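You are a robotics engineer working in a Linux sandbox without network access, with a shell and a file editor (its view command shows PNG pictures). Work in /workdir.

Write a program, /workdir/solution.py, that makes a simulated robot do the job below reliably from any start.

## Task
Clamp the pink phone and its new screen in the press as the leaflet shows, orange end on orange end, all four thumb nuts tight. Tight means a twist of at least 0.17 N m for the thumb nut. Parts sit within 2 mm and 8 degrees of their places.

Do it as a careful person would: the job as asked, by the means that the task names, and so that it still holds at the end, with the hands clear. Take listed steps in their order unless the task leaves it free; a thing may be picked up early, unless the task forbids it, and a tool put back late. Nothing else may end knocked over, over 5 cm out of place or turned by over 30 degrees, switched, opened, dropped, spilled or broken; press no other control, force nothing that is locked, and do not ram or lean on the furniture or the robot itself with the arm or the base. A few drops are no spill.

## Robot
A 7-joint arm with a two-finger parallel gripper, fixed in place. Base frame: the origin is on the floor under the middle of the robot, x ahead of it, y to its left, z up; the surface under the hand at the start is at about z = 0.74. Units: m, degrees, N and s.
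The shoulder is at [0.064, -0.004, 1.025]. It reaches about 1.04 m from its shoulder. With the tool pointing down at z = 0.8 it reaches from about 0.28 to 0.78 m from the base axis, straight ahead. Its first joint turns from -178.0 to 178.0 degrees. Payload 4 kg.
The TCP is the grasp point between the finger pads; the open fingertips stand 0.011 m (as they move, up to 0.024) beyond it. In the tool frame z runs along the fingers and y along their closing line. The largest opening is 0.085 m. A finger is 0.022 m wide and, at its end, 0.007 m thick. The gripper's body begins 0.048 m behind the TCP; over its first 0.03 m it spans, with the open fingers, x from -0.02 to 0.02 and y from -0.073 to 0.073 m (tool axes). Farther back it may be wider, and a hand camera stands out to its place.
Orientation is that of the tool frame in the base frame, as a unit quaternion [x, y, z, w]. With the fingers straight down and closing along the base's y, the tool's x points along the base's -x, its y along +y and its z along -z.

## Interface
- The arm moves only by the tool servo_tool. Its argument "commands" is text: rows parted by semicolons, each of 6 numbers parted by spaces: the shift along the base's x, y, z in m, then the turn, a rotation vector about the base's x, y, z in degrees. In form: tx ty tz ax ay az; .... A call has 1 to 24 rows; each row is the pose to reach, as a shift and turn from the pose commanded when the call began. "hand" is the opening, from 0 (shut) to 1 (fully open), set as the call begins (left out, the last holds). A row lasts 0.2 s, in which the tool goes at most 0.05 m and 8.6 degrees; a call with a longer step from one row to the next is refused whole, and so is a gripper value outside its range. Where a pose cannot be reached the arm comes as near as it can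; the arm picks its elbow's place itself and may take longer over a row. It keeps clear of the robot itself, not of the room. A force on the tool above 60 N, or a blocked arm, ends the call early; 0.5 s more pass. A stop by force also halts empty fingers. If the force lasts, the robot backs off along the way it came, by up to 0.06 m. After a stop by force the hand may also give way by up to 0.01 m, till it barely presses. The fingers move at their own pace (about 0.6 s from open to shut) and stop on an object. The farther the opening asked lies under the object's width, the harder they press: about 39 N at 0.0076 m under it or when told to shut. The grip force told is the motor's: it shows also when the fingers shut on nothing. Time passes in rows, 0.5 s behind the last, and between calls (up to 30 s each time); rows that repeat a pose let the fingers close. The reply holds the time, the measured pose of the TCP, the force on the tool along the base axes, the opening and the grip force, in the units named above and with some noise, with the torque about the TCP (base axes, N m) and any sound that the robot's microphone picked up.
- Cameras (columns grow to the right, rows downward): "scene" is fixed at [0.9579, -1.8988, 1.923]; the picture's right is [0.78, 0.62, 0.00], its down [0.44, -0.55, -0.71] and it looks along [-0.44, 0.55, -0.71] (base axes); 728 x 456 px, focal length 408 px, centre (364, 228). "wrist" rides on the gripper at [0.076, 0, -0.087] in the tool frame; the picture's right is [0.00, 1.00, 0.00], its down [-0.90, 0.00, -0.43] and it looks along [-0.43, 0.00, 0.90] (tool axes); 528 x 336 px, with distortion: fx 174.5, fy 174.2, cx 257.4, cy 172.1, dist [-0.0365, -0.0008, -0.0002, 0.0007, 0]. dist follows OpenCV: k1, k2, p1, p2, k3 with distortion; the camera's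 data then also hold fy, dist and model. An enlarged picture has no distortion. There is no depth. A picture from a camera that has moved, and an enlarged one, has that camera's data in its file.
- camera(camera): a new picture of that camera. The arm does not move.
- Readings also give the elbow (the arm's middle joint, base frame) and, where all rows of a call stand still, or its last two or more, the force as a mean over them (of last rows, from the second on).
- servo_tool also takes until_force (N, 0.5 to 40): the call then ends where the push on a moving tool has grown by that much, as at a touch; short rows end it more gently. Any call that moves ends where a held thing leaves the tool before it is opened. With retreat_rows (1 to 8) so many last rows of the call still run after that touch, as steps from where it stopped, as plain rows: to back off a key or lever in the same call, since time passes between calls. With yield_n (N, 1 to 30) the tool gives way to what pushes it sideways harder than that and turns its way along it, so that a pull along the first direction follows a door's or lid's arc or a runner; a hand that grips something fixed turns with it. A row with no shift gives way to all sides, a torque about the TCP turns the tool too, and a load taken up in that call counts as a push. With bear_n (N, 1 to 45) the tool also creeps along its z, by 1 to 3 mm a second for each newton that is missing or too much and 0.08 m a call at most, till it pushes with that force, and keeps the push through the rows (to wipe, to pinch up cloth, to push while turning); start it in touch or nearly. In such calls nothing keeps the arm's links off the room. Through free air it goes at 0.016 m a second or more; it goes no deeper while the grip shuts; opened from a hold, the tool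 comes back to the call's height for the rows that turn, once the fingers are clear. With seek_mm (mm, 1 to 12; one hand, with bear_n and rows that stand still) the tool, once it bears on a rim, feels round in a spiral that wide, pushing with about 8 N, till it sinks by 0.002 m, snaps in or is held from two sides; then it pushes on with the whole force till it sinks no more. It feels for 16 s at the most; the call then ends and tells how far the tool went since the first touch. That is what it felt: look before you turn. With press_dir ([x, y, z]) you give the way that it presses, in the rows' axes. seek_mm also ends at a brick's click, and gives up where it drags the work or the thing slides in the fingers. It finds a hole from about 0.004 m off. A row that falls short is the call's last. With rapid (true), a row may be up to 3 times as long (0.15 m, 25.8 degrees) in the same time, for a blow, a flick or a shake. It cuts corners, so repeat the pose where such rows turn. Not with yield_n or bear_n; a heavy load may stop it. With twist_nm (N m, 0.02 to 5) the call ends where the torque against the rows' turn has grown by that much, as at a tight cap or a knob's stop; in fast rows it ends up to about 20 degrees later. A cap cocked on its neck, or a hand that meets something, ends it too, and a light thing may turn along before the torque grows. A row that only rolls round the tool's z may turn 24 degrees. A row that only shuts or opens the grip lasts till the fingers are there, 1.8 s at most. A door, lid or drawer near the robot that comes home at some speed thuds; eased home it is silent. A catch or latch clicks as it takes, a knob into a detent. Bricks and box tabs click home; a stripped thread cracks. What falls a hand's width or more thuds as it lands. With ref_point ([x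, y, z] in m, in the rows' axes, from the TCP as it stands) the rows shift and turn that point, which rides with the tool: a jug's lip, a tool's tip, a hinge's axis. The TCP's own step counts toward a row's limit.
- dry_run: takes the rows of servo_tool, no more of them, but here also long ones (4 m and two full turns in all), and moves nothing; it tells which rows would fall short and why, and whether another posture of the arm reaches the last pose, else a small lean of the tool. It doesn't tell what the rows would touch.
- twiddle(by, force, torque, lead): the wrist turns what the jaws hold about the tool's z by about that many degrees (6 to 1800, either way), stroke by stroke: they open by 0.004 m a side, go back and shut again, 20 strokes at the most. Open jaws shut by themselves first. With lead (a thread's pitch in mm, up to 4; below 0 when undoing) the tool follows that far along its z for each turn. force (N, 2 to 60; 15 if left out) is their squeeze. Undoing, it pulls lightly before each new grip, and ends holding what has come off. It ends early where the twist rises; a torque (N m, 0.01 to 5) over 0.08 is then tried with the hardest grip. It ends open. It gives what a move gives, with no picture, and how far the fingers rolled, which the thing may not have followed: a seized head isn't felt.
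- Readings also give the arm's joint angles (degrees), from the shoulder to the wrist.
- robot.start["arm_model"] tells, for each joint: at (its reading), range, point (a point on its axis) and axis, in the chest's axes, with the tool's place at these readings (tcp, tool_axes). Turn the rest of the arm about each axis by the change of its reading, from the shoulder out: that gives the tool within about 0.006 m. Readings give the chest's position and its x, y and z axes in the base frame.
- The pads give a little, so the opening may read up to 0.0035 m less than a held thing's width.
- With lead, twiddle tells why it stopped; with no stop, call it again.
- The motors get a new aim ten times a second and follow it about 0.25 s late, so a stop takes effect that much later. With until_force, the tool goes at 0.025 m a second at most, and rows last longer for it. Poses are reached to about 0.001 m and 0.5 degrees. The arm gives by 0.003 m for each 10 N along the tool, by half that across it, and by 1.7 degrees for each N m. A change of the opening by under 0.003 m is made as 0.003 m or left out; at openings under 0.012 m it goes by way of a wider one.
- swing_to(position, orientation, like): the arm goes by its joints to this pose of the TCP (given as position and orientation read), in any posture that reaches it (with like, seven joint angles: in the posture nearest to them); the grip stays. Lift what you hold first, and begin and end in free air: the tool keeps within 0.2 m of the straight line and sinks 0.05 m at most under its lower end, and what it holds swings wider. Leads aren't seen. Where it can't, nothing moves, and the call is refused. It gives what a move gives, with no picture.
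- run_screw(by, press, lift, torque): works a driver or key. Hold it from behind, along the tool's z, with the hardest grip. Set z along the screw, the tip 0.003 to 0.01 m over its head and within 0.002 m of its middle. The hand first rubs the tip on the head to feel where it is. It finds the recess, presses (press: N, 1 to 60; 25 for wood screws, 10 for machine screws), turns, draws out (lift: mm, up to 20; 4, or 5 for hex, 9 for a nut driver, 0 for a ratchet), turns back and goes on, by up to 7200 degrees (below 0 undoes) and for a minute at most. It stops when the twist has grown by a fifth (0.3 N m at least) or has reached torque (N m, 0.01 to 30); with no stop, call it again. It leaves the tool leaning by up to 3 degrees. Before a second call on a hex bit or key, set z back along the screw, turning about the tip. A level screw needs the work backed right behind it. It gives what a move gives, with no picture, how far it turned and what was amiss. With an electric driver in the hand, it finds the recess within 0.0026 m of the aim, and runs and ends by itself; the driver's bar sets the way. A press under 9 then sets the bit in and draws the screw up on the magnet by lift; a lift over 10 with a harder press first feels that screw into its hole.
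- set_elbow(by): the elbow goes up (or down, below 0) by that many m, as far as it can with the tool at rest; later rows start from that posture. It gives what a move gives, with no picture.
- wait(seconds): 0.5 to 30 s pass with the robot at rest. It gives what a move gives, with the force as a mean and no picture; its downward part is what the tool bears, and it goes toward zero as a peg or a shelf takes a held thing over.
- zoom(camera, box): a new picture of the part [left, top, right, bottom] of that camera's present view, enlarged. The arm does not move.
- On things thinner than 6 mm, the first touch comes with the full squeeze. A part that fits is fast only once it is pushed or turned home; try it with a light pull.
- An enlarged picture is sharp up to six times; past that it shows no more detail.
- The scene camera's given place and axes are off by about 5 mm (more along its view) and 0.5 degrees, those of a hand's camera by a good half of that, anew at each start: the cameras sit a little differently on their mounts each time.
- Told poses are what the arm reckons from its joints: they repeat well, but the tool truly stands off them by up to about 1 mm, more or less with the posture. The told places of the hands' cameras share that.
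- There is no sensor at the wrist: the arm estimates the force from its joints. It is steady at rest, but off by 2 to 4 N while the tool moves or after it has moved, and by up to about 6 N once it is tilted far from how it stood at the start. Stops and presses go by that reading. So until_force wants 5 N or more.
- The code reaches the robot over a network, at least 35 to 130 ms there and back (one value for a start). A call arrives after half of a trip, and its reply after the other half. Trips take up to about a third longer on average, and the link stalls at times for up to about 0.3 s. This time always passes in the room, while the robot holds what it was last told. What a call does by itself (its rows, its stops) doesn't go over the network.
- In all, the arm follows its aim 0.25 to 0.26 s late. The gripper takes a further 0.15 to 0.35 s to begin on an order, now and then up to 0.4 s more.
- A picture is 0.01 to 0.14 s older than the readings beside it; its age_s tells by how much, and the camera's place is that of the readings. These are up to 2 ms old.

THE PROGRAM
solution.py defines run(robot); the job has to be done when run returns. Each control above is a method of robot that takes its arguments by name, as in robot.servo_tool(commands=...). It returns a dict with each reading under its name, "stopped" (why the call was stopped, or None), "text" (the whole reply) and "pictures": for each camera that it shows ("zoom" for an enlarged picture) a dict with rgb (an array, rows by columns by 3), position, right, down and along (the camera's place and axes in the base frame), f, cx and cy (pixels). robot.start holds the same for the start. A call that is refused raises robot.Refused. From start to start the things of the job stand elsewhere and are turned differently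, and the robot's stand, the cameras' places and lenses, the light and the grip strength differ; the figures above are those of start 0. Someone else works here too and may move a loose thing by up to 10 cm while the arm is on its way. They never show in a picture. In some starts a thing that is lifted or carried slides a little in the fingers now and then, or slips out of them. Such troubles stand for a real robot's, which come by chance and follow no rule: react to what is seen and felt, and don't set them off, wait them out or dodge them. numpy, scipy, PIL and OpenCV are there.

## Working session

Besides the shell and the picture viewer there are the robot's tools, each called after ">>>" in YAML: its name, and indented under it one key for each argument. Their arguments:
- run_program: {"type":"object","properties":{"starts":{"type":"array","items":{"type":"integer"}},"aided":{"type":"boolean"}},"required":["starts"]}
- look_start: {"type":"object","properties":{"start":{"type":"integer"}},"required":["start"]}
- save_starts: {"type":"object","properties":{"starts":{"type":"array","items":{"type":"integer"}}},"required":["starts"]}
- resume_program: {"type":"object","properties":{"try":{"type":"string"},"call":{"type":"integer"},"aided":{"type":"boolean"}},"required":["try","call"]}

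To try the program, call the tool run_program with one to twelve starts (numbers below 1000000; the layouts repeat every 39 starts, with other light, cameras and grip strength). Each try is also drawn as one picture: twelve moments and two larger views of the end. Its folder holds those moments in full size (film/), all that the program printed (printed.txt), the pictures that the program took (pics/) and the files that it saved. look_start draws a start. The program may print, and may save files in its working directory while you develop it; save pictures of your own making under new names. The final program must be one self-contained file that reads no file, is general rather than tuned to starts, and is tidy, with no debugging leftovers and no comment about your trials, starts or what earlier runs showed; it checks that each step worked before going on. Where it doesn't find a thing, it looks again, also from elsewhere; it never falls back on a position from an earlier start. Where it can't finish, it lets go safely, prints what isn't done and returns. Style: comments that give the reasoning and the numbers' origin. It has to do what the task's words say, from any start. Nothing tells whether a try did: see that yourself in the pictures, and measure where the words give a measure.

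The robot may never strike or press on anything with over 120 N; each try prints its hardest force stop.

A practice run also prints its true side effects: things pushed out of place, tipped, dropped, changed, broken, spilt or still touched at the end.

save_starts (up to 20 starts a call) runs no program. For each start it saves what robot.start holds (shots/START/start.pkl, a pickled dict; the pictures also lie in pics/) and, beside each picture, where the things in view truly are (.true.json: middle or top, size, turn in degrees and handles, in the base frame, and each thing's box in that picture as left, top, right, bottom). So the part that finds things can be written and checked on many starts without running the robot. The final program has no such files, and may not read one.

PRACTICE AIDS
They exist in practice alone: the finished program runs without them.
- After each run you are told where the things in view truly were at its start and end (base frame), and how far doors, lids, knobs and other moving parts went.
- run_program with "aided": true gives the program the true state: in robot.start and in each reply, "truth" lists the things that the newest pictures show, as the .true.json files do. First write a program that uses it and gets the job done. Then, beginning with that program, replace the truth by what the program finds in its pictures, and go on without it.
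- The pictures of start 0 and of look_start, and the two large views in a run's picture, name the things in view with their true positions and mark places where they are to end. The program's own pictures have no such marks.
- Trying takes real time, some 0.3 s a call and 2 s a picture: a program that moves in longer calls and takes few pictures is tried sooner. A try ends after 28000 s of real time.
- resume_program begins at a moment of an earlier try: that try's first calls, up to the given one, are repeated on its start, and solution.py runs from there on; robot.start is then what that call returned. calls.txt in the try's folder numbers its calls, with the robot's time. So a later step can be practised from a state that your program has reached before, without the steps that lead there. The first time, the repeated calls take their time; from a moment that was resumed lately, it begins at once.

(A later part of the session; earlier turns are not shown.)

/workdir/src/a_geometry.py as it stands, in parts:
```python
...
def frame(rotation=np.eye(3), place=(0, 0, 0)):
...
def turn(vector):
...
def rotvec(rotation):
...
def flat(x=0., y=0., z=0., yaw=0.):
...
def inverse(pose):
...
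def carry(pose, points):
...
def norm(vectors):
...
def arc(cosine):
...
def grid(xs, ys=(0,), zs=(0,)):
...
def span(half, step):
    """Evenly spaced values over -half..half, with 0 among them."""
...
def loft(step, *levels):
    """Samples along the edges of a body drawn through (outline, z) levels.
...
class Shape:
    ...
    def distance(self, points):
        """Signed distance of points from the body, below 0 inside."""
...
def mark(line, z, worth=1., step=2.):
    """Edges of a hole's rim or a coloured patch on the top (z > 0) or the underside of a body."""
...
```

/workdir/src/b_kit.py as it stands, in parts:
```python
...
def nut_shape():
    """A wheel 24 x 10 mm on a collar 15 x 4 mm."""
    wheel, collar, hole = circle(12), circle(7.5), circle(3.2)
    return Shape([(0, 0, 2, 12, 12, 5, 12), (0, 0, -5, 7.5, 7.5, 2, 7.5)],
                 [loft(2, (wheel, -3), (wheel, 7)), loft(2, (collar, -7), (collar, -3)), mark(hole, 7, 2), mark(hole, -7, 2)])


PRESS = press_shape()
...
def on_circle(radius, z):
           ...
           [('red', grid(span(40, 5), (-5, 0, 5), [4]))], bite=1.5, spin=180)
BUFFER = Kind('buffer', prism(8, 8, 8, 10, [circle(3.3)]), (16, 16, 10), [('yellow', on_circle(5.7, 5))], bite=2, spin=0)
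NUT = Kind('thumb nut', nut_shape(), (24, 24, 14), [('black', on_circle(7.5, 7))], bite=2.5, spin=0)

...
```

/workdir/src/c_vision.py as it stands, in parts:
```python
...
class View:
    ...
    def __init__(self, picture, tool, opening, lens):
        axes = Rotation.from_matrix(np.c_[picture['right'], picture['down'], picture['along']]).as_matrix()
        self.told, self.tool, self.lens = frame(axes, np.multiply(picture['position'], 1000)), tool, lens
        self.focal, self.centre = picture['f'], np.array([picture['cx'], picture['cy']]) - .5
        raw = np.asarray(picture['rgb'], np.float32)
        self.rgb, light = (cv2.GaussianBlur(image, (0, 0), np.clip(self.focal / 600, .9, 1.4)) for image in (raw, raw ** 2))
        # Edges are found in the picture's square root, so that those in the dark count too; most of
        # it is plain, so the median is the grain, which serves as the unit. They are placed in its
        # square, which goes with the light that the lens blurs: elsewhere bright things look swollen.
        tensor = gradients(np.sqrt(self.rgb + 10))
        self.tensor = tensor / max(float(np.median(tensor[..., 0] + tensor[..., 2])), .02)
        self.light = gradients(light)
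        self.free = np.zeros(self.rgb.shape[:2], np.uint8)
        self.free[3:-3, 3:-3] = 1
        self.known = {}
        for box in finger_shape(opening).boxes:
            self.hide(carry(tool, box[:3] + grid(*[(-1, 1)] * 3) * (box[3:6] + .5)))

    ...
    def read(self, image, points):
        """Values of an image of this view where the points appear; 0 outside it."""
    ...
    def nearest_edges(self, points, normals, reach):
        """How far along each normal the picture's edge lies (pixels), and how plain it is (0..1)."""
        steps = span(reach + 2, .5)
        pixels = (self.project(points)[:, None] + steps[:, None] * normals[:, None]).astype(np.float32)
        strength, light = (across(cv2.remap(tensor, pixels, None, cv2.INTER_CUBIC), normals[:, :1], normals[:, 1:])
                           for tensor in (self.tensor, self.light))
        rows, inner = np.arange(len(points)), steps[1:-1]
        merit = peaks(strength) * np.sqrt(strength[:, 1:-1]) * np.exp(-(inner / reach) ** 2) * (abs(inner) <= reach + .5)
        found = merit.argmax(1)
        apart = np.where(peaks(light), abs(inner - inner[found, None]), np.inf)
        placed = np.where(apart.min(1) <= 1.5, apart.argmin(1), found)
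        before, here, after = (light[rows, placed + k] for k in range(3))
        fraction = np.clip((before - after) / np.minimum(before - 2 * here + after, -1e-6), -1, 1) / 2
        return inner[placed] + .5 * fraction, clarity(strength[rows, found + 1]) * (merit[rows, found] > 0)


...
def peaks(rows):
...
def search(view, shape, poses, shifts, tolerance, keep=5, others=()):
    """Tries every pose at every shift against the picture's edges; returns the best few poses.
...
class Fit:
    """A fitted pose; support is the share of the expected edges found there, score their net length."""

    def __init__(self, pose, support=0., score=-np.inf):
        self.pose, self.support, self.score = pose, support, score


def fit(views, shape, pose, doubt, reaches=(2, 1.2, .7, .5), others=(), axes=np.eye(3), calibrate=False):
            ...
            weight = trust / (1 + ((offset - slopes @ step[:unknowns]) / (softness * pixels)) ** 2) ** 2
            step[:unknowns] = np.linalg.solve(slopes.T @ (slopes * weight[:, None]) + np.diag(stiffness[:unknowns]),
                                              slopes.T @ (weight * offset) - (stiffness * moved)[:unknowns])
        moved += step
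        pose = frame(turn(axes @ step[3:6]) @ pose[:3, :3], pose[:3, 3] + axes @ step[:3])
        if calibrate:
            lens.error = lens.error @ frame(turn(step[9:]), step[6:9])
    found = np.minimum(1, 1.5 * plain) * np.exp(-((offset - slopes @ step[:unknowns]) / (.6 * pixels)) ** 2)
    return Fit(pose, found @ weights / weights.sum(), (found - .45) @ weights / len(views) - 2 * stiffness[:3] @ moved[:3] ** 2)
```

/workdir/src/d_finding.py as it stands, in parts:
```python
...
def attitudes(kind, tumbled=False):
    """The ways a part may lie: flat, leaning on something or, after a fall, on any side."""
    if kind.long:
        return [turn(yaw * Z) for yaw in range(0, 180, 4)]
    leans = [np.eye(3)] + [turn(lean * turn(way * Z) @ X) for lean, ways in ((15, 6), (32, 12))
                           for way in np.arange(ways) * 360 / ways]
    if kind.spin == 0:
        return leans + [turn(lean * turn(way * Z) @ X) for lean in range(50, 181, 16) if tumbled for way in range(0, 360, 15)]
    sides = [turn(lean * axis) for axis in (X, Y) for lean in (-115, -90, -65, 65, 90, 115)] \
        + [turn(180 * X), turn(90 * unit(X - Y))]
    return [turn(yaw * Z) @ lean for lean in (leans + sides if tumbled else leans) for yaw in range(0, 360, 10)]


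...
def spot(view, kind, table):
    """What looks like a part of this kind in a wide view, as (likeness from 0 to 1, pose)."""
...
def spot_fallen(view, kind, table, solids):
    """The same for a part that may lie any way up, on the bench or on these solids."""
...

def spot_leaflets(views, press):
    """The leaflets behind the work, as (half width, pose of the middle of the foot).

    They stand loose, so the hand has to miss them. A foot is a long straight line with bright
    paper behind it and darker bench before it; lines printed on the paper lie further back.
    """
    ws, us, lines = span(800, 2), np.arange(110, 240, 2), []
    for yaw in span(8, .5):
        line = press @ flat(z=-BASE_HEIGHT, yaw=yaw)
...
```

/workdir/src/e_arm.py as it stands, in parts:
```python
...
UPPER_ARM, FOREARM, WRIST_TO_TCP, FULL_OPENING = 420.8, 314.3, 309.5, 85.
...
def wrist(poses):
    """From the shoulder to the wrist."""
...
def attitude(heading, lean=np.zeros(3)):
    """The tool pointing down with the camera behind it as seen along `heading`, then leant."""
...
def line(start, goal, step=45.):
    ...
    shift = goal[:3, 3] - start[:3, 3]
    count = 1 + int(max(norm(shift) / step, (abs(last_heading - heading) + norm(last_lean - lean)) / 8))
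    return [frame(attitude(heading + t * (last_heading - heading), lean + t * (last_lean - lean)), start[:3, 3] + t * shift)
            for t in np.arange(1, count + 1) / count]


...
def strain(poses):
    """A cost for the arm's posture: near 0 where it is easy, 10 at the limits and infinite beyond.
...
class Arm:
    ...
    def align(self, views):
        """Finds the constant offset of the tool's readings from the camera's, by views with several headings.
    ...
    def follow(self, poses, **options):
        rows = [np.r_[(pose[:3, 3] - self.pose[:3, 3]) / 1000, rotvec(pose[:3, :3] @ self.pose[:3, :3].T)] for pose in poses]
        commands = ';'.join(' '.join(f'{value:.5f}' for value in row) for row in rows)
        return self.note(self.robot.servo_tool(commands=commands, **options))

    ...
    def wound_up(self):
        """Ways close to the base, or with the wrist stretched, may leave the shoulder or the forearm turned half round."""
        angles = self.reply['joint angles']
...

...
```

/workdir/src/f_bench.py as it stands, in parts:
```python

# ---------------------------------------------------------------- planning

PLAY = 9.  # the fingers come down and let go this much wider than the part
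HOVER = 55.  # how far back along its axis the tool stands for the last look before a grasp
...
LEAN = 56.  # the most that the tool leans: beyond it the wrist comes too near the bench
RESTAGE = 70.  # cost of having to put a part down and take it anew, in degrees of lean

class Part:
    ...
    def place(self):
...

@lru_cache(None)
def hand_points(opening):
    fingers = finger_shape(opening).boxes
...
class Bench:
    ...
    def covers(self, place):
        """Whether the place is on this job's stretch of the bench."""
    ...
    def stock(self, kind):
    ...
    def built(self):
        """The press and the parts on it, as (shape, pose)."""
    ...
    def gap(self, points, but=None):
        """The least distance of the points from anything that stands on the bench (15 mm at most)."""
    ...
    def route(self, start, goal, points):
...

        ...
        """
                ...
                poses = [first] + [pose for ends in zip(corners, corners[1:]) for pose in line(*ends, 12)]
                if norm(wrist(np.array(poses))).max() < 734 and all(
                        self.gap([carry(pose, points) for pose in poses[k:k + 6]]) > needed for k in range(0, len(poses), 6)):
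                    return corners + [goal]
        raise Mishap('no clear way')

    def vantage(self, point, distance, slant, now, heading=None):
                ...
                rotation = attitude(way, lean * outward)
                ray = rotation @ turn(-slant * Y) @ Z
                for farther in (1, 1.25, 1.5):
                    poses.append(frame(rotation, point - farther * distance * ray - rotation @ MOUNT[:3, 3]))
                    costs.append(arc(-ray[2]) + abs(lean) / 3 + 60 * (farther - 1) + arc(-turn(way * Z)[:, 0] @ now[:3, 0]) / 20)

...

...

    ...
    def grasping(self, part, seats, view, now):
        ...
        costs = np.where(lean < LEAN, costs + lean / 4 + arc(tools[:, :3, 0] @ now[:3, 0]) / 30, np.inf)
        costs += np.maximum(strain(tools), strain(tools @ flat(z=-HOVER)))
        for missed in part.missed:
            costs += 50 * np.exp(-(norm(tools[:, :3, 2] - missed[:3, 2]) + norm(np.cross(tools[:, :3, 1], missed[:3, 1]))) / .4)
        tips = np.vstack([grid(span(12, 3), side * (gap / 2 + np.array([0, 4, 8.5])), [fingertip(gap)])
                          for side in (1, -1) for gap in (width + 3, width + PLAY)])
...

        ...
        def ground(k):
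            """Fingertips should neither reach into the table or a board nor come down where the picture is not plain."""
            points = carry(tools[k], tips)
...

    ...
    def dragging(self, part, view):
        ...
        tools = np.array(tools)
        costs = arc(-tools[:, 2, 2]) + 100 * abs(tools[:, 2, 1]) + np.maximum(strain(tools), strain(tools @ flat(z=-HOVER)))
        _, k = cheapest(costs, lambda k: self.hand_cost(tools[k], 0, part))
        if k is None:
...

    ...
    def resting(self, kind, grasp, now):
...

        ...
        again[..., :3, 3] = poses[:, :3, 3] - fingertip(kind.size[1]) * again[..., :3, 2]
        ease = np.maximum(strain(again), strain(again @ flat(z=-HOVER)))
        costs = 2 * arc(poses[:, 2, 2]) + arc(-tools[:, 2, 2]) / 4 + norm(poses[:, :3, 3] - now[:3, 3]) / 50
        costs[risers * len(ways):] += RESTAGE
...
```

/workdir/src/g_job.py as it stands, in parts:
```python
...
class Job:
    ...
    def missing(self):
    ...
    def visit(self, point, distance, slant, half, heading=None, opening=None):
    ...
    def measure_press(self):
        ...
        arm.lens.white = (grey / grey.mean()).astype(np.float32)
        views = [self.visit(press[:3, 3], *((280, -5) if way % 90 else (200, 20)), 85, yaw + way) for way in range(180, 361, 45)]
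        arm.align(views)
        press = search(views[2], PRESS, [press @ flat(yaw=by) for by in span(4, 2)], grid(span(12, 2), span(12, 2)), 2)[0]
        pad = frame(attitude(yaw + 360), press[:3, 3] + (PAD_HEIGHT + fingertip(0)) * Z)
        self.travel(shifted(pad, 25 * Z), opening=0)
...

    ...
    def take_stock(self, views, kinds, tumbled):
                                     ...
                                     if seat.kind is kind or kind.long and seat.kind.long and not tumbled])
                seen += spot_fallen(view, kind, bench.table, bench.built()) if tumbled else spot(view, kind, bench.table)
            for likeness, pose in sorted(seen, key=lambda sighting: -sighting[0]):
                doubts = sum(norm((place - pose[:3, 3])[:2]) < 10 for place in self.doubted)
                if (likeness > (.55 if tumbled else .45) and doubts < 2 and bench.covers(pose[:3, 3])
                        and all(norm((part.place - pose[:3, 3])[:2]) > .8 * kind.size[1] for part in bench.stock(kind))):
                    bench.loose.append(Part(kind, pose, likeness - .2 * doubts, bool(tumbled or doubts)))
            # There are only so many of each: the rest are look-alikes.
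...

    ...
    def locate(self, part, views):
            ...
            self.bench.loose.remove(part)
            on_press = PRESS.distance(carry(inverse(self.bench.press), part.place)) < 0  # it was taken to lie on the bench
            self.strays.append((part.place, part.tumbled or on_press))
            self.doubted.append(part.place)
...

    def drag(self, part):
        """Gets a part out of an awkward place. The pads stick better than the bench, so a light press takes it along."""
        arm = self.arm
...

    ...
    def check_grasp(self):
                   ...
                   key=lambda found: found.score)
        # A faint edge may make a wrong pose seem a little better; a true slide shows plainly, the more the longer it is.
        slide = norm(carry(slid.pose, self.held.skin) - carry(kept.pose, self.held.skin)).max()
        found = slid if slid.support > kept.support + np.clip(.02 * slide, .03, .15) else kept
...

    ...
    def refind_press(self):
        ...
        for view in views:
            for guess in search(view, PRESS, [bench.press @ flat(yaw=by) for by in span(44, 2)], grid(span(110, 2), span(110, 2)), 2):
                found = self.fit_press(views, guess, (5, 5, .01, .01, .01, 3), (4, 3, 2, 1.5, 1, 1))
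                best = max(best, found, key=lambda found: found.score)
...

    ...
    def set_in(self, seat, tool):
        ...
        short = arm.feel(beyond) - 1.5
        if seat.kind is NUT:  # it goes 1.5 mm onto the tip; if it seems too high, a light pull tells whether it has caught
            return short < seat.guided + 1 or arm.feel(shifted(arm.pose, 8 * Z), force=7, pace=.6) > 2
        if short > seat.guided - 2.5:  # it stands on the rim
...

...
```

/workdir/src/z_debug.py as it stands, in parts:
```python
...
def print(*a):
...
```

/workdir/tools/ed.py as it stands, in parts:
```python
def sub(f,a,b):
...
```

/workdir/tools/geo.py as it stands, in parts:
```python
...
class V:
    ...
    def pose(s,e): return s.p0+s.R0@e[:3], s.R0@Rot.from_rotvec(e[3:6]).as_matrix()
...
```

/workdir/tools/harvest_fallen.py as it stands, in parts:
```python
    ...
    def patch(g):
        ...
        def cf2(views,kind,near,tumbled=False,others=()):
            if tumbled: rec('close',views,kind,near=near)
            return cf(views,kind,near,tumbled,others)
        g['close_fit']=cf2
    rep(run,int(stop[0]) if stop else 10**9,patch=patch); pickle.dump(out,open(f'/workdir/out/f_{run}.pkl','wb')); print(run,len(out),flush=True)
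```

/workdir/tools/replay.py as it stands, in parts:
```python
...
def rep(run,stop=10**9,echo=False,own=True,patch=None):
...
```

```bash
cd /workdir && python3 - <<'E'
exec(open('tools/ed.py').read())
b,c,d,e,f,g=('src/'+n for n in ('b_kit.py','c_vision.py','d_finding.py','e_arm.py','f_bench.py','g_job.py'))
sub(b,'''                 [loft(2, (wheel, -3), (wheel, 7)), loft(2, (collar, -7), (collar, -3)), mark(hole, 7, 2), mark(hole, -7, 2)])''',
'''                 [loft(2, (wheel, -3), (wheel, 7)), loft(2, (collar, -7), (collar, -3)),
                  mark(hole, 7, 2), mark(hole, -7, 2)])''')
sub(b,'''(16, 16, 10), [('yellow', on_circle(5.7, 5))], bite=2, spin=0)''','''(16, 16, 10),
              [('yellow', on_circle(5.7, 5))], bite=2, spin=0)''')
sub(c,'''        self.rgb, light = (cv2.GaussianBlur(image, (0, 0), np.clip(self.focal / 600, .9, 1.4)) for image in (raw, raw ** 2))
''','''        blur = np.clip(self.focal / 600, .9, 1.4)  # the more a picture is enlarged, the softer it is anyway
        self.rgb, light = (cv2.GaussianBlur(image, (0, 0), blur) for image in (raw, raw ** 2))
''')
sub(c,'''        merit = peaks(strength) * np.sqrt(strength[:, 1:-1]) * np.exp(-(inner / reach) ** 2) * (abs(inner) <= reach + .5)
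''','''        nearness = np.exp(-(inner / reach) ** 2) * (abs(inner) <= reach + .5)
        merit = peaks(strength) * np.sqrt(strength[:, 1:-1]) * nearness
''')
sub(c,'''    return Fit(pose, found @ weights / weights.sum(), (found - .45) @ weights / len(views) - 2 * stiffness[:3] @ moved[:3] ** 2)
''','''    score = (found - .45) @ weights / len(views) - 2 * stiffness[:3] @ moved[:3] ** 2
    return Fit(pose, found @ weights / weights.sum(), score)
''')
sub(c,'''    """A fitted pose; support is the share of the expected edges found there, score their net length."""
''','''    """A fitted pose; support is the share of the expected edges found there, score their net length.

    A thing in plain view has a support of 0.7 or more, one that is shaded or grey on grey about
    0.5, and chance edges give 0.2 to 0.4. The limits for it are set between these.
    """
''')
sub(d,'''        return leans + [turn(lean * turn(way * Z) @ X) for lean in range(50, 181, 16) if tumbled for way in range(0, 360, 15)]
''','''        falls = [turn(lean * turn(way * Z) @ X) for lean in range(50, 181, 16) for way in range(0, 360, 15)]
        return leans + falls if tumbled else leans
''')
sub(e,'''    return [frame(attitude(heading + t * (last_heading - heading), lean + t * (last_lean - lean)), start[:3, 3] + t * shift)
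            for t in np.arange(1, count + 1) / count]
''','''    return [frame(attitude(heading + t * (last_heading - heading), lean + t * (last_lean - lean)),
                  start[:3, 3] + t * shift) for t in np.arange(1, count + 1) / count]
''')
sub(e,'''        rows = [np.r_[(pose[:3, 3] - self.pose[:3, 3]) / 1000, rotvec(pose[:3, :3] @ self.pose[:3, :3].T)] for pose in poses]
''','''        rows = [np.r_[(pose - self.pose)[:3, 3] / 1000, rotvec(pose[:3, :3] @ self.pose[:3, :3].T)] for pose in poses]
''')
sub(e,'''"""Ways close to the base, or with the wrist stretched, may leave the shoulder or the forearm turned half round."""''',
'''"""A way near the base, or with the wrist stretched, may turn the shoulder or the forearm half round."""''')
sub(f,'''                if norm(wrist(np.array(poses))).max() < 734 and all(
                        self.gap([carry(pose, points) for pose in poses[k:k + 6]]) > needed for k in range(0, len(poses), 6)):
''','''                gaps = (self.gap([carry(pose, points) for pose in poses[k:k + 6]]) for k in range(0, len(poses), 6))
                if norm(wrist(np.array(poses))).max() < UPPER_ARM + FOREARM - 1 and all(gap > needed for gap in gaps):
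''')
sub(f,'''                ray = rotation @ turn(-slant * Y) @ Z
''','''                ray, roll = rotation @ turn(-slant * Y) @ Z, arc(-turn(way * Z)[:, 0] @ now[:3, 0])
''')
sub(f,'''60 * (farther - 1) + arc(-turn(way * Z)[:, 0] @ now[:3, 0]) / 20)''','''60 * (farther - 1) + roll / 20)''')
sub(f,'''            costs += 50 * np.exp(-(norm(tools[:, :3, 2] - missed[:3, 2]) + norm(np.cross(tools[:, :3, 1], missed[:3, 1]))) / .4)
''','''            unlike = norm(tools[:, :3, 2] - missed[:3, 2]) + norm(np.cross(tools[:, :3, 1], missed[:3, 1]))
            costs += 50 * np.exp(-unlike / .4)
''')
sub(f,'''"""Fingertips should neither reach into the table or a board nor come down where the picture is not plain."""''',
'''"""The tips should neither reach into the table or a board nor land where the picture is not plain."""''')
sub(f,'''        costs = arc(-tools[:, 2, 2]) + 100 * abs(tools[:, 2, 1]) + np.maximum(strain(tools), strain(tools @ flat(z=-HOVER)))
''','''        costs = arc(-tools[:, 2, 2]) + 100 * abs(tools[:, 2, 1]) + approach_strain(tools)
''')
sub(f,'''        costs += np.maximum(strain(tools), strain(tools @ flat(z=-HOVER)))
''','''        costs += approach_strain(tools)
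''')
sub(f,'''        ease = np.maximum(strain(again), strain(again @ flat(z=-HOVER)))
''','''        ease = approach_strain(again)
''')
sub(f,'''@lru_cache(None)
def hand_points(''','''def approach_strain(tools):
    return np.maximum(strain(tools), strain(tools @ flat(z=-HOVER)))


@lru_cache(None)
def hand_points(''')
sub(f,'''# ---------------------------------------------------------------- planning
''','''# ---------------------------------------------------------------- planning
# Every choice is the cheapest of many poses. A cost of 1 is as bad as one degree of lean of the tool.
''')
sub(f,'''RESTAGE = 70.  # cost of having to put a part down and take it anew, in degrees of lean''','''RESTAGE = 70.  # the cost of having to put a part down and take it anew: more than any lean''')
sub(g,'''        views = [self.visit(press[:3, 3], *((280, -5) if way % 90 else (200, 20)), 85, yaw + way) for way in range(180, 361, 45)]
        arm.align(views)
        press = search(views[2], PRESS, [press @ flat(yaw=by) for by in span(4, 2)], grid(span(12, 2), span(12, 2)), 2)[0]
''','''        # Two distances and slants tell an error of the camera's place from one of its axes.
        views = [self.visit(press[:3, 3], *((280, -5) if way % 90 else (200, 20)), 85, yaw + way)
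                 for way in range(180, 361, 45)]
        arm.align(views)
        press = search_about(views[2], press, 12, 4)[0]
''')
sub(g,'''            for guess in search(view, PRESS, [bench.press @ flat(yaw=by) for by in span(44, 2)], grid(span(110, 2), span(110, 2)), 2):
''','''            for guess in search_about(view, bench.press, 110, 44):
''')
sub(d,'''def spot_leaflets(''','''def search_about(view, press, reach, angle):
    """The likeliest poses of the press within so many mm and degrees of this one."""
    poses = [press @ flat(yaw=by) for by in span(angle, 2)]
    return search(view, PRESS, poses, grid(span(reach, 2), span(reach, 2)), 2)


def spot_leaflets(''')
sub(g,'''                seen += spot_fallen(view, kind, bench.table, bench.built()) if tumbled else spot(view, kind, bench.table)
''','''                if tumbled:
                    seen += spot_fallen(view, kind, bench.table, bench.built())
                else:
                    seen += spot(view, kind, bench.table)
''')
sub(g,'''                if (likeness > (.55 if tumbled else .45) and doubts < 2 and bench.covers(pose[:3, 3])
                        and all(norm((part.place - pose[:3, 3])[:2]) > .8 * kind.size[1] for part in bench.stock(kind))):
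''','''                new = all(norm((part.place - pose[:3, 3])[:2]) > .8 * kind.size[1] for part in bench.stock(kind))
                if new and likeness > (.55 if tumbled else .45) and doubts < 2 and bench.covers(pose[:3, 3]):
''')
sub(g,'''            on_press = PRESS.distance(carry(inverse(self.bench.press), part.place)) < 0  # it was taken to lie on the bench
''','''            # A sighting that would lie inside the press is of something on top of it.
            on_press = PRESS.distance(carry(inverse(self.bench.press), part.place)) < 0
''')
sub(g,'''"""Gets a part out of an awkward place. The pads stick better than the bench, so a light press takes it along."""''',
'''"""Gets a part out of an awkward place: the pads stick better than the bench, so a light press moves it."""''')
sub(g,'''        # A faint edge may make a wrong pose seem a little better; a true slide shows plainly, the more the longer it is.
''','''        # A faint edge may make a wrong pose seem a little better; a true slide shows the more, the longer it is.
''')
sub(g,'''        if seat.kind is NUT:  # it goes 1.5 mm onto the tip; if it seems too high, a light pull tells whether it has caught
''','''        if seat.kind is NUT:  # it goes 1.5 mm onto the tip; if it seems too high, a pull tells whether it has caught
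''')
E
awk 'length>120{print FILENAME":"FNR": "length}' src/[0a-g]_*.py; python3 tools/build.py tools/chaos.py;  python3 - <<'E'
import sys; sys.path.insert(0,'tools')
from replay import rep
g=rep('033_start62',own=False); print(g['FAKE'].i, len(g['JOB'].missing()))
E
python3 tools/build.py
```

```text
1892 lines
490 0
1872 lines
```

>>> run_program:
  starts: [80,81,85,87,90,91,93,95,82,92,86,104]
  aided: true

```text
start 80: the program ran to its end; ended at 1180 s after 340 calls; force stops 0; side effects: none; picture: runs/034_start80/film.png
truly, at the start (base frame, m): corner block middle [0.712, 0.204, 0.753], turned 83.0 degrees; corner block middle [0.445, 0.256, 0.752], turned 48.0 degrees; corner block middle [0.392, 0.277, 0.749], turned -117.0 degrees; corner block middle [0.532, 0.043, 0.752], turned 57.0 degrees; open pink phone middle [0.196, 0.475, 0.755], turned -43.0 degrees; new glass screen middle [0.261, 0.545, 0.753], turned -43.0 degrees; pressure plate middle [0.326, 0.614, 0.757], turned -43.0 degrees; clamp bar middle [0.621, 0.27, 0.756], turned -45.0 degrees; clamp bar middle [0.66, 0.309, 0.756], turned -45.0 degrees; spring buffer middle [0.371, 0.329, 0.745], turned -73.0 degrees; thumb nut middle [0.658, 0.163, 0.752], turned -120.0 degrees; thumb nut middle [0.407, 0.134, 0.747], turned -92.0 degrees; screen parts board middle [0.261, 0.545, 0.746], turned -43.0 degrees; screen press base middle [0.435, 0.392, 0.772], turned -45.0 degrees; board cleaner bottle middle [-0.186, 0.469, 1.034], turned 45.0 degrees
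truly, at the end (base frame, m): corner block middle [0.458, 0.324, 0.764], turned -135.0 degrees; corner block middle [0.366, 0.415, 0.764], turned 134.0 degrees; corner block middle [0.504, 0.369, 0.764], turned -45.0 degrees; corner block middle [0.411, 0.461, 0.764], turned 45.0 degrees; open pink phone middle [0.435, 0.392, 0.762], turned -45.0 degrees; new glass screen middle [0.435, 0.393, 0.767], turned -45.0 degrees; pressure plate middle [0.435, 0.392, 0.774], turned -45.0 degrees; clamp bar middle [0.409, 0.417, 0.783], turned 46.0 degrees; clamp bar middle [0.461, 0.367, 0.783], turned -135.0 degrees; spring buffer middle [0.427, 0.334, 0.792], turned -38.0 degrees; thumb nut middle [0.376, 0.384, 0.804], turned -1.0 degrees; thumb nut middle [0.442, 0.451, 0.804], turned -47.0 degrees; thumb nut middle [0.427, 0.334, 0.804], turned 155.0 degrees; thumb nut middle [0.494, 0.4, 0.804], turned 15.0 degrees; screen press base middle [0.435, 0.392, 0.772], turned -45.0 degrees; clamp parts board middle [0.575, 0.224, 0.746], turned -45.0 degrees
cpu 35 mishaps 0 []

start 81: the program ran to its end; ended at 1175 s after 340 calls; force stops 0; side effects: none; picture: runs/034_start81/film.png
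truly, at the start (base frame, m): corner block middle [0.404, 0.244, 0.753], turned 147.0 degrees; corner block middle [0.379, 0.32, 0.749], turned 32.0 degrees; corner block middle [0.307, 0.419, 0.749], turned 153.0 degrees; corner block middle [0.329, 0.343, 0.749], turned -1.0 degrees; open pink phone middle [0.215, 0.538, 0.755], turned -41.0 degrees; new glass screen middle [0.278, 0.609, 0.753], turned -41.0 degrees; pressure plate middle [0.341, 0.681, 0.757], turned -41.0 degrees; clamp bar middle [0.621, 0.341, 0.756], turned -45.0 degrees; clamp bar middle [0.66, 0.38, 0.756], turned -45.0 degrees; spring buffer middle [0.264, 0.389, 0.745], turned 118.0 degrees; spring buffer middle [0.554, 0.294, 0.75], turned -64.0 degrees; spring buffer middle [0.554, 0.2, 0.75], turned -11.0 degrees; spring buffer middle [0.44, 0.195, 0.745], turned -180.0 degrees; thumb nut middle [0.481, 0.579, 0.747], turned 75.0 degrees; thumb nut middle [0.539, 0.138, 0.752], turned 21.0 degrees; thumb nut middle [0.607, 0.181, 0.752], turned 120.0 degrees
truly, at the end (base frame, m): corner block middle [0.503, 0.44, 0.764], turned -46.0 degrees; corner block middle [0.411, 0.532, 0.764], turned 47.0 degrees; corner block middle [0.366, 0.486, 0.764], turned 136.0 degrees; corner block middle [0.458, 0.395, 0.764], turned -134.0 degrees; pressure plate middle [0.435, 0.463, 0.774], turned -45.0 degrees; clamp bar middle [0.41, 0.489, 0.783], turned 45.0 degrees; clamp bar middle [0.459, 0.438, 0.783], turned -135.0 degrees; spring buffer middle [0.427, 0.405, 0.792], turned 120.0 degrees; thumb nut middle [0.427, 0.405, 0.804], turned -177.0 degrees; thumb nut middle [0.442, 0.522, 0.804], turned 135.0 degrees; thumb nut middle [0.376, 0.455, 0.804], turned -123.0 degrees;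 thumb nut middle [0.493, 0.471, 0.804], turned 24.0 degrees; screen press base middle [0.435, 0.463, 0.772], turned -45.0 degrees; clamp parts board middle [0.575, 0.295, 0.746], turned -45.0 degrees; screen parts board middle [0.278, 0.609, 0.746], turned -41.0 degrees; press leaflet middle [0.611, 0.657, 0.873], turned -46.0 degrees
cpu 35 mishaps 0 []

start 85: the program ran to its end; ended at 1227 s after 379 calls; force stops 0; side effects: none; picture: runs/034_start85/film.png
truly, at the start (base frame, m): corner block middle [0.38, 0.305, 0.749], turned 41.0 degrees; corner block middle [0.57, 0.167, 0.754], turned 139.0 degrees; corner block middle [0.571, 0.259, 0.754], turned 115.0 degrees; corner block middle [0.296, 0.344, 0.749], turned -15.0 degrees; open pink phone middle [0.169, 0.491, 0.755], turned -38.0 degrees; new glass screen middle [0.227, 0.566, 0.753], turned -38.0 degrees; pressure plate middle [0.286, 0.641, 0.757], turned -38.0 degrees; clamp bar middle [0.585, 0.306, 0.756], turned -45.0 degrees; clamp bar middle [0.624, 0.345, 0.756], turned -45.0 degrees; spring buffer middle [0.388, 0.174, 0.745], turned 56.0 degrees; spring buffer middle [0.449, 0.514, 0.745], turned 178.0 degrees; spring buffer middle [0.718, 0.353, 0.745], turned 2.0 degrees; thumb nut middle [0.527, 0.438, 0.747], turned -148.0 degrees; thumb nut middle [0.47, 0.305, 0.752], turned 77.0 degrees; thumb nut middle [0.283, 0.403, 0.747], turned 89.0 degrees; thumb nut middle [0.454, 0.201, 0.752], turned 158.0 degrees
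truly, at the end (base frame, m): corner block middle [0.468, 0.405, 0.764], turned -45.0 degrees; corner block middle [0.331, 0.451, 0.764], turned 135.0 degrees; corner block middle [0.376, 0.497, 0.764], turned 45.0 degrees; corner block middle [0.423, 0.359, 0.764], turned -135.0 degrees; open pink phone middle [0.399, 0.429, 0.762], turned -45.0 degrees; new glass screen middle [0.399, 0.428, 0.767], turned -45.0 degrees; pressure plate middle [0.399, 0.428, 0.774], turned -45.0 degrees; clamp bar middle [0.424, 0.402, 0.783], turned 45.0 degrees; clamp bar middle [0.374, 0.454, 0.783], turned 45.0 degrees; spring buffer middle [0.392, 0.369, 0.792], turned -129.0 degrees; thumb nut middle [0.458, 0.436, 0.804], turned -171.0 degrees; thumb nut middle [0.341, 0.42, 0.804], turned -163.0 degrees; thumb nut middle [0.391, 0.369, 0.804], turned -86.0 degrees; screen press base middle [0.399, 0.428, 0.772], turned -45.0 degrees; clamp parts board middle [0.539, 0.26, 0.746], turned -45.0 degrees; press leaflet middle [0.555, 0.628, 0.873], turned -44.0 degrees
cpu 54 mishaps 2 []

start 87: the program ran to its end; ended at 1237 s after 354 calls; force stops 0; side effects: none; picture: runs/034_start87/film.png
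truly, at the start (base frame, m): corner block middle [0.296, 0.336, 0.749], turned 122.0 degrees; corner block middle [0.69, 0.249, 0.752], turned 106.0 degrees; corner block middle [0.398, 0.347, 0.749], turned 77.0 degrees; corner block middle [0.576, 0.247, 0.754], turned 179.0 degrees; open pink phone middle [0.197, 0.53, 0.755], turned -49.0 degrees; new glass screen middle [0.269, 0.592, 0.753], turned -49.0 degrees; pressure plate middle [0.341, 0.655, 0.757], turned -49.0 degrees; clamp bar middle [0.621, 0.341, 0.756], turned -45.0 degrees; clamp bar middle [0.66, 0.38, 0.756], turned -45.0 degrees; spring buffer middle [0.631, 0.188, 0.745], turned -173.0 degrees; spring buffer middle [0.477, 0.244, 0.75], turned 122.0 degrees; spring buffer middle [0.298, 0.438, 0.745], turned 120.0 degrees; thumb nut middle [0.527, 0.289, 0.752], turned 96.0 degrees; thumb nut middle [0.529, 0.086, 0.747], turned 176.0 degrees; thumb nut middle [0.583, 0.459, 0.75], turned 61.0 degrees; thumb nut middle [0.407, 0.286, 0.749], turned -101.0 degrees
truly, at the end (base frame, m): corner block middle [0.503, 0.44, 0.764], turned -45.0 degrees; corner block middle [0.411, 0.532, 0.764], turned 44.0 degrees; corner block middle [0.458, 0.394, 0.764], turned -135.0 degrees; open pink phone middle [0.435, 0.463, 0.762], turned -45.0 degrees; new glass screen middle [0.434, 0.464, 0.767], turned -45.0 degrees; pressure plate middle [0.435, 0.463, 0.774], turned -45.0 degrees; clamp bar middle [0.46, 0.438, 0.783], turned -135.0 degrees; clamp bar middle [0.409, 0.489, 0.783], turned 45.0 degrees; spring buffer middle [0.427, 0.405, 0.792], turned -63.0 degrees; thumb nut middle [0.376, 0.455, 0.804], turned -149.0 degrees; thumb nut middle [0.493, 0.471, 0.804], turned -68.0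 degrees; thumb nut middle [0.443, 0.522, 0.804], turned -87.0 degrees; thumb nut middle [0.427, 0.404, 0.804], turned 2.0 degrees; screen press base middle [0.435, 0.463, 0.772], turned -45.0 degrees; clamp parts board middle [0.575, 0.295, 0.746], turned -45.0 degrees; screen parts board middle [0.269, 0.592, 0.746], turned -49.0 degrees
cpu 37 mishaps 1 []

start 90: the program ran to its end; ended at 1221 s after 353 calls; force stops 0; side effects: none; picture: runs/034_start90/film.png
truly, at the start (base frame, m): corner block middle [0.355, 0.371, 0.749], turned -91.0 degrees; corner block middle [0.376, 0.295, 0.749], turned -137.0 degrees; corner block middle [0.488, 0.205, 0.754], turned -166.0 degrees; corner block middle [0.532, 0.086, 0.749], turned -144.0 degrees; open pink phone middle [0.258, 0.446, 0.755], turned -42.0 degrees; new glass screen middle [0.322, 0.517, 0.753], turned -42.0 degrees; pressure plate middle [0.386, 0.587, 0.757], turned -42.0 degrees; clamp bar middle [0.691, 0.27, 0.756], turned -45.0 degrees; clamp bar middle [0.73, 0.309, 0.756], turned -45.0 degrees; spring buffer middle [0.451, 0.299, 0.745], turned -8.0 degrees; spring buffer middle [0.682, 0.095, 0.745], turned -166.0 degrees; spring buffer middle [0.565, 0.233, 0.75], turned -26.0 degrees; spring buffer middle [0.589, 0.048, 0.745], turned -92.0 degrees; thumb nut middle [0.397, 0.238, 0.747], turned -139.0 degrees; thumb nut middle [0.588, 0.447, 0.747], turned -179.0 degrees; thumb nut middle [0.605, 0.292, 0.752], turned 34.0 degrees
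truly, at the end (base frame, m): corner block middle [0.574, 0.37, 0.764], turned -45.0 degrees; corner block middle [0.437, 0.416, 0.764], turned 134.0 degrees; corner block middle [0.529, 0.324, 0.764], turned -135.0 degrees; corner block middle [0.482, 0.461, 0.764], turned 48.0 degrees; open pink phone middle [0.506, 0.393, 0.762], turned -45.0 degrees; new glass screen middle [0.506, 0.393, 0.767], turned -45.0 degrees; pressure plate middle [0.506, 0.393, 0.774], turned -45.0 degrees; clamp bar middle [0.531, 0.368, 0.783], turned 45.0 degrees; clamp bar middle [0.481, 0.419, 0.783], turned 45.0 degrees; spring buffer middle [0.498, 0.334, 0.792], turned -24.0 degrees; thumb nut middle [0.447, 0.385, 0.804], turned -24.0 degrees; thumb nut middle [0.564, 0.401, 0.804], turned -64.0 degrees; thumb nut middle [0.513, 0.451, 0.804], turned 145.0 degrees; thumb nut middle [0.498, 0.334, 0.804], turned 123.0 degrees; screen press base middle [0.505, 0.393, 0.772], turned -45.0 degrees; clamp parts board middle [0.646, 0.224, 0.746], turned -45.0 degrees
cpu 41 mishaps 2 []

start 91: the program ran to its end; ended at 1265 s after 356 calls; force stops 0; side effects: none; picture: runs/034_start91/film.png
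truly, at the start (base frame, m): corner block middle [0.639, 0.134, 0.753], turned -69.0 degrees; corner block middle [0.428, 0.301, 0.749], turned 44.0 degrees; corner block middle [0.622, 0.272, 0.754], turned -83.0 degrees; corner block middle [0.312, 0.354, 0.749], turned 55.0 degrees; open pink phone middle [0.204, 0.491, 0.755], turned -48.0 degrees; new glass screen middle [0.275, 0.554, 0.753], turned -48.0 degrees; pressure plate middle [0.345, 0.618, 0.757], turned -48.0 degrees; clamp bar middle [0.647, 0.303, 0.756], turned -44.0 degrees; clamp bar middle [0.686, 0.342, 0.756], turned -44.0 degrees; spring buffer middle [0.829, 0.381, 0.745], turned 148.0 degrees; spring buffer middle [0.386, 0.358, 0.745], turned -27.0 degrees; spring buffer middle [0.609, 0.095, 0.745], turned 97.0 degrees; spring buffer middle [0.511, 0.548, 0.745], turned 23.0 degrees; thumb nut middle [0.56, 0.512, 0.747], turned -178.0 degrees; thumb nut middle [0.659, 0.222, 0.752], turned -54.0 degrees; thumb nut middle [0.575, 0.176, 0.752], turned 69.0 degrees
truly, at the end (base frame, m): corner block middle [0.401, 0.451, 0.764], turned 134.0 degrees; corner block middle [0.539, 0.405, 0.764], turned -46.0 degrees; corner block middle [0.493, 0.359, 0.764], turned -135.0 degrees; open pink phone middle [0.471, 0.429, 0.762], turned -45.0 degrees; new glass screen middle [0.47, 0.428, 0.767], turned -45.0 degrees; pressure plate middle [0.47, 0.428, 0.774], turned -45.0 degrees; clamp bar middle [0.495, 0.403, 0.783], turned 45.0 degrees; clamp bar middle [0.445, 0.454, 0.783], turned 45.0 degrees; spring buffer middle [0.463, 0.369, 0.792], turned 144.0 degrees; thumb nut middle [0.529, 0.436, 0.804], turned -54.0 degrees; thumb nut middle [0.462, 0.369, 0.804], turned 51.0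 degrees; thumb nut middle [0.411, 0.42, 0.804], turned -174.0 degrees; thumb nut middle [0.478, 0.487, 0.804], turned -1.0 degrees; screen press base middle [0.47, 0.428, 0.772], turned -45.0 degrees; clamp parts board middle [0.602, 0.257, 0.746], turned -44.0 degrees; press leaflet middle [0.655, 0.616, 0.873], turned -45.0 degrees
cpu 54 mishaps 2 []

start 93: the program ran to its end; ended at 1308 s after 405 calls; force stops 0; side effects: none; picture: runs/034_start93/film.png
truly, at the start (base frame, m): corner block middle [0.587, 0.2, 0.754], turned 18.0 degrees; corner block middle [0.449, 0.101, 0.749], turned 44.0 degrees; corner block middle [0.523, 0.026, 0.749], turned -47.0 degrees; corner block middle [0.51, 0.096, 0.754], turned 83.0 degrees; open pink phone middle [0.202, 0.45, 0.755], turned -39.0 degrees; new glass screen middle [0.261, 0.524, 0.753], turned -39.0 degrees; pressure plate middle [0.321, 0.599, 0.757], turned -39.0 degrees; clamp bar middle [0.621, 0.27, 0.756], turned -45.0 degrees; clamp bar middle [0.66, 0.309, 0.756], turned -45.0 degrees; spring buffer middle [0.517, 0.464, 0.745], turned 141.0 degrees; spring buffer middle [0.297, 0.277, 0.745], turned -45.0 degrees; spring buffer middle [0.513, 0.275, 0.75], turned -144.0 degrees; thumb nut middle [0.39, 0.294, 0.747], turned -144.0 degrees; thumb nut middle [0.452, 0.205, 0.752], turned 62.0 degrees; thumb nut middle [0.584, 0.368, 0.752], turned -91.0 degrees; thumb nut middle [0.4, 0.17, 0.747], turned -130.0 degrees
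truly, at the end (base frame, m): corner block middle [0.412, 0.461, 0.764], turned 44.0 degrees; corner block middle [0.504, 0.369, 0.764], turned -45.0 degrees; corner block middle [0.458, 0.324, 0.764], turned -135.0 degrees; corner block middle [0.367, 0.416, 0.764], turned 135.0 degrees; open pink phone middle [0.435, 0.393, 0.762], turned -45.0 degrees; new glass screen middle [0.435, 0.393, 0.767], turned -46.0 degrees; pressure plate middle [0.435, 0.393, 0.774], turned -45.0 degrees; clamp bar middle [0.462, 0.367, 0.783], turned 45.0 degrees; clamp bar middle [0.41, 0.418, 0.783], turned 45.0 degrees; spring buffer middle [0.428, 0.333, 0.792], turned -64.0 degrees; thumb nut middle [0.377, 0.385, 0.804], turned -18.0 degrees; thumb nut middle [0.494, 0.4, 0.804], turned 147.0 degrees; thumb nut middle [0.427, 0.334, 0.804], turned -49.0 degrees; screen press base middle [0.435, 0.393, 0.772], turned -45.0 degrees; clamp parts board middle [0.575, 0.224, 0.746], turned -45.0 degrees; screen parts board middle [0.261, 0.524, 0.746], turned -39.0 degrees
cpu 46 mishaps 6 []

start 95: the program ran to its end; ended at 564 s after 313 calls; force stops 0; side effects: none; picture: runs/034_start95/film.png
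truly, at the start (base frame, m): corner block middle [0.496, 0.243, 0.754], turned 92.0 degrees; corner block middle [0.477, 0.137, 0.749], turned -56.0 degrees; corner block middle [0.555, 0.301, 0.754], turned -60.0 degrees; corner block middle [0.616, 0.251, 0.754], turned 148.0 degrees; open pink phone middle [0.239, 0.507, 0.755], turned -51.0 degrees; new glass screen middle [0.313, 0.567, 0.753], turned -51.0 degrees; pressure plate middle [0.387, 0.626, 0.757], turned -51.0 degrees; clamp bar middle [0.656, 0.306, 0.756], turned -45.0 degrees; clamp bar middle [0.695, 0.345, 0.756], turned -45.0 degrees; spring buffer middle [0.322, 0.354, 0.745], turned 92.0 degrees; spring buffer middle [0.585, 0.357, 0.75], turned 113.0 degrees; spring buffer middle [0.348, 0.406, 0.745], turned 45.0 degrees; thumb nut middle [0.59, 0.466, 0.747], turned 41.0 degrees; thumb nut middle [0.371, 0.288, 0.747], turned -164.0 degrees; thumb nut middle [0.42, 0.339, 0.747], turned -173.0 degrees; thumb nut middle [0.53, 0.107, 0.747], turned -118.0 degrees
truly, at the end (base frame, m): corner block middle [0.494, 0.36, 0.764], turned -135.0 degrees; corner block middle [0.402, 0.452, 0.764], turned 135.0 degrees; open pink phone middle [0.471, 0.428, 0.762], turned -45.0 degrees; pressure plate middle [0.47, 0.429, 0.774], turned -45.0 degrees; clamp bar middle [0.496, 0.403, 0.783], turned -135.0 degrees; clamp bar middle [0.611, 0.242, 0.749], turned -46.0 degrees; spring buffer middle [0.526, 0.286, 0.75], turned 113.0 degrees; spring buffer middle [0.494, 0.115, 0.75], turned -9.0 degrees; thumb nut middle [0.59, 0.466, 0.747], turned 41.0 degrees; thumb nut middle [-0.425, -0.835, 0.007], turned 63.0 degrees; clamp parts board middle [0.55, 0.189, 0.746], turned -46.0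 degrees; small battery middle [0.672, 0.057, 0.756], turned -45.0 degrees; control board middle [0.773, 0.083, 0.755], turned -45.0 degrees; shell parts board middle [0.776, 0.087, 0.746], turned -45.0 degrees; upper shell middle [0.842, 0.152, 0.755], turned -45.0 degrees; screen press base middle [0.47, 0.428, 0.772], turned -45.0 degrees
cpu 110 mishaps 15 ['[312] !! Not done, as a step has failed 12 times: clamp bar,']

start 82: the program ran to its end; ended at 1209 s after 351 calls; force stops 0; side effects: none; picture: runs/034_start82/film.png
truly, at the start (base frame, m): corner block middle [0.47, 0.453, 0.754], turned -42.0 degrees; corner block middle [0.619, 0.322, 0.753], turned -103.0 degrees; corner block middle [0.395, 0.247, 0.752], turned 24.0 degrees; corner block middle [0.33, 0.298, 0.749], turned 169.0 degrees; open pink phone middle [0.13, 0.572, 0.755], turned -45.0 degrees; new glass screen middle [0.197, 0.639, 0.753], turned -45.0 degrees; pressure plate middle [0.265, 0.706, 0.757], turned -45.0 degrees; clamp bar middle [0.55, 0.412, 0.756], turned -45.0 degrees; clamp bar middle [0.589, 0.45, 0.756], turned -45.0 degrees; spring buffer middle [0.423, 0.642, 0.745], turned 24.0 degrees; spring buffer middle [0.681, 0.45, 0.745], turned -53.0 degrees; spring buffer middle [0.366, 0.272, 0.745], turned 75.0 degrees; spring buffer middle [0.457, 0.239, 0.75], turned 62.0 degrees; thumb nut middle [0.253, 0.432, 0.747], turned -135.0 degrees; thumb nut middle [0.308, 0.388, 0.747], turned 126.0 degrees; thumb nut middle [0.468, 0.602, 0.747], turned 119.0 degrees
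truly, at the end (base frame, m): corner block middle [0.432, 0.511, 0.764], turned -44.0 degrees; corner block middle [0.388, 0.465, 0.764], turned -133.0 degrees; corner block middle [0.34, 0.602, 0.764], turned 46.0 degrees; corner block middle [0.295, 0.556, 0.764], turned 135.0 degrees; pressure plate middle [0.364, 0.533, 0.774], turned -45.0 degrees; clamp bar middle [0.39, 0.508, 0.783], turned 45.0 degrees; clamp bar middle [0.338, 0.559, 0.783], turned 46.0 degrees; spring buffer middle [0.356, 0.475, 0.792], turned 60.0 degrees; thumb nut middle [0.422, 0.542, 0.804], turned -14.0 degrees; thumb nut middle [0.371, 0.592, 0.804], turned -113.0 degrees; thumb nut middle [0.305, 0.525, 0.804], turned -137.0 degrees; thumb nut middle [0.356, 0.475, 0.804], turned 48.0 degrees; screen press base middle [0.364, 0.533, 0.772], turned -45.0 degrees; clamp parts board middle [0.504, 0.366, 0.746], turned -45.0 degrees; screen parts board middle [0.197, 0.639, 0.746], turned -45.0 degrees; press leaflet middle [0.569, 0.695, 0.873], turned -45.0 degrees
cpu 38 mishaps 1 []

start 92: the program ran to its end; ended at 1170 s after 337 calls; force stops 0; side effects: none; picture: runs/034_start92/film.png
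truly, at the start (base frame, m): corner block middle [0.549, 0.066, 0.754], turned 160.0 degrees; corner block middle [0.286, 0.319, 0.749], turned -110.0 degrees; corner block middle [0.516, 0.026, 0.749], turned -73.0 degrees; corner block middle [0.515, 0.11, 0.754], turned -13.0 degrees; open pink phone middle [0.208, 0.427, 0.755], turned -46.0 degrees; new glass screen middle [0.277, 0.492, 0.753], turned -46.0 degrees; pressure plate middle [0.346, 0.558, 0.757], turned -46.0 degrees; clamp bar middle [0.656, 0.235, 0.756], turned -45.0 degrees; clamp bar middle [0.695, 0.274, 0.756], turned -45.0 degrees; spring buffer middle [0.311, 0.257, 0.745], turned 44.0 degrees; spring buffer middle [0.568, 0.159, 0.75], turned 65.0 degrees; spring buffer middle [0.584, 0.098, 0.75], turned -9.0 degrees; thumb nut middle [0.617, 0.152, 0.752], turned 104.0 degrees; thumb nut middle [0.348, 0.324, 0.747], turned 164.0 degrees; thumb nut middle [0.513, 0.201, 0.752], turned -101.0 degrees; thumb nut middle [0.731, 0.164, 0.752], turned -42.0 degrees
truly, at the end (base frame, m): corner block middle [0.401, 0.381, 0.764], turned 135.0 degrees; corner block middle [0.493, 0.289, 0.764], turned -136.0 degrees; corner block middle [0.539, 0.334, 0.764], turned -46.0 degrees; corner block middle [0.447, 0.426, 0.764], turned 47.0 degrees; pressure plate middle [0.47, 0.358, 0.774], turned -45.0 degrees; clamp bar middle [0.495, 0.331, 0.783], turned 45.0 degrees; clamp bar middle [0.445, 0.383, 0.783], turned 45.0 degrees; spring buffer middle [0.463, 0.299, 0.792], turned -11.0 degrees; thumb nut middle [0.529, 0.365, 0.804], turned -146.0 degrees; thumb nut middle [0.411, 0.35, 0.804], turned -89.0 degrees; thumb nut middle [0.462, 0.299, 0.804], turned 12.0 degrees; thumb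 nut middle [0.478, 0.416, 0.804], turned 68.0 degrees; screen press base middle [0.47, 0.357, 0.772], turned -45.0 degrees; clamp parts board middle [0.61, 0.189, 0.746], turned -45.0 degrees; press leaflet middle [0.641, 0.534, 0.873], turned -46.0 degrees; screen parts board middle [0.277, 0.493, 0.746], turned -46.0 degrees
cpu 36 mishaps 0 []

start 86: the program ran to its end; ended at 1381 s after 414 calls; force stops 0; side effects: none; picture: runs/034_start86/film.png
truly, at the start (base frame, m): corner block middle [0.605, 0.339, 0.753], turned 46.0 degrees; corner block middle [0.784, 0.486, 0.749], turned -70.0 degrees; corner block middle [0.422, 0.207, 0.749], turned 128.0 degrees; corner block middle [0.479, 0.287, 0.749], turned -103.0 degrees; open pink phone middle [0.253, 0.465, 0.755], turned -49.0 degrees; new glass screen middle [0.325, 0.527, 0.753], turned -49.0 degrees; pressure plate middle [0.397, 0.589, 0.757], turned -49.0 degrees; clamp bar middle [0.691, 0.27, 0.756], turned -45.0 degrees; clamp bar middle [0.73, 0.309, 0.756], turned -45.0 degrees; spring buffer middle [0.357, 0.389, 0.745], turned -126.0 degrees; spring buffer middle [0.7, 0.159, 0.75], turned 113.0 degrees; spring buffer middle [0.501, 0.187, 0.75], turned 107.0 degrees; thumb nut middle [0.659, 0.395, 0.75], turned -127.0 degrees; thumb nut middle [0.594, 0.031, 0.747], turned -9.0 degrees; thumb nut middle [0.539, 0.07, 0.747], turned -10.0 degrees; thumb nut middle [0.747, 0.196, 0.752], turned -77.0 degrees
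truly, at the end (base frame, m): corner block middle [0.529, 0.324, 0.764], turned -135.0 degrees; corner block middle [0.437, 0.415, 0.764], turned 135.0 degrees; corner block middle [0.574, 0.369, 0.764], turned -46.0 degrees; open pink phone middle [0.506, 0.393, 0.762], turned -45.0 degrees; new glass screen middle [0.505, 0.392, 0.767], turned -45.0 degrees; pressure plate middle [0.506, 0.392, 0.774], turned -45.0 degrees; clamp bar middle [0.531, 0.367, 0.783], turned 45.0 degrees; clamp bar middle [0.48, 0.418, 0.783], turned -135.0 degrees; spring buffer middle [0.497, 0.334, 0.792], turned -10.0 degrees; thumb nut middle [0.564, 0.4, 0.804], turned -5.0 degrees; thumb nut middle [0.498, 0.334, 0.804], turned 113.0 degrees; thumb nut middle [0.513, 0.451, 0.804], turned 104.0 degrees; thumb nut middle [0.447, 0.384, 0.804], turned 41.0 degrees; screen press base middle [0.505, 0.392, 0.772], turned -45.0 degrees; clamp parts board middle [0.645, 0.224, 0.746], turned -45.0 degrees; screen parts board middle [0.325, 0.527, 0.746], turned -49.0 degrees
cpu 51 mishaps 4 []

start 104: the program ran to its end; ended at 1245 s after 359 calls; force stops 0; side effects: none; picture: runs/034_start104/film.png
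truly, at the start (base frame, m): corner block middle [0.613, 0.224, 0.754], turned 77.0 degrees; corner block middle [0.425, 0.222, 0.749], turned -64.0 degrees; corner block middle [0.673, 0.091, 0.752], turned 42.0 degrees; corner block middle [0.461, 0.18, 0.752], turned 25.0 degrees; open pink phone middle [0.259, 0.459, 0.755], turned -46.0 degrees; new glass screen middle [0.327, 0.525, 0.753], turned -46.0 degrees; pressure plate middle [0.394, 0.591, 0.757], turned -46.0 degrees; clamp bar middle [0.691, 0.27, 0.756], turned -45.0 degrees; clamp bar middle [0.73, 0.309, 0.756], turned -45.0 degrees; thumb nut middle [0.798, 0.245, 0.752], turned 98.0 degrees; thumb nut middle [0.593, 0.467, 0.747], turned -166.0 degrees; screen parts board middle [0.327, 0.525, 0.746], turned -46.0 degrees; screen press base middle [0.505, 0.393, 0.772], turned -45.0 degrees
truly, at the end (base frame, m): corner block middle [0.437, 0.416, 0.764], turned 136.0 degrees; corner block middle [0.529, 0.324, 0.764], turned -135.0 degrees; corner block middle [0.574, 0.369, 0.764], turned -46.0 degrees; corner block middle [0.482, 0.461, 0.764], turned 46.0 degrees; open pink phone middle [0.506, 0.393, 0.762], turned -45.0 degrees; new glass screen middle [0.505, 0.393, 0.767], turned -46.0 degrees; pressure plate middle [0.505, 0.393, 0.774], turned -45.0 degrees; clamp bar middle [0.481, 0.418, 0.783], turned -135.0 degrees; clamp bar middle [0.531, 0.367, 0.783], turned 45.0 degrees; spring buffer middle [0.497, 0.334, 0.792], turned -27.0 degrees; thumb nut middle [0.498, 0.334, 0.804], turned -140.0 degrees; thumb nut middle [0.447, 0.385, 0.804], turned 79.0 degrees; thumb nut middle [0.564, 0.4, 0.804], turned -52.0 degrees; screen press base middle [0.505, 0.393, 0.772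], turned -45.0 degrees; clamp parts board middle [0.646, 0.224, 0.746], turned -45.0 degrees; press leaflet middle [0.686, 0.571, 0.873], turned -44.0 degrees
cpu 39 mishaps 2 []
```

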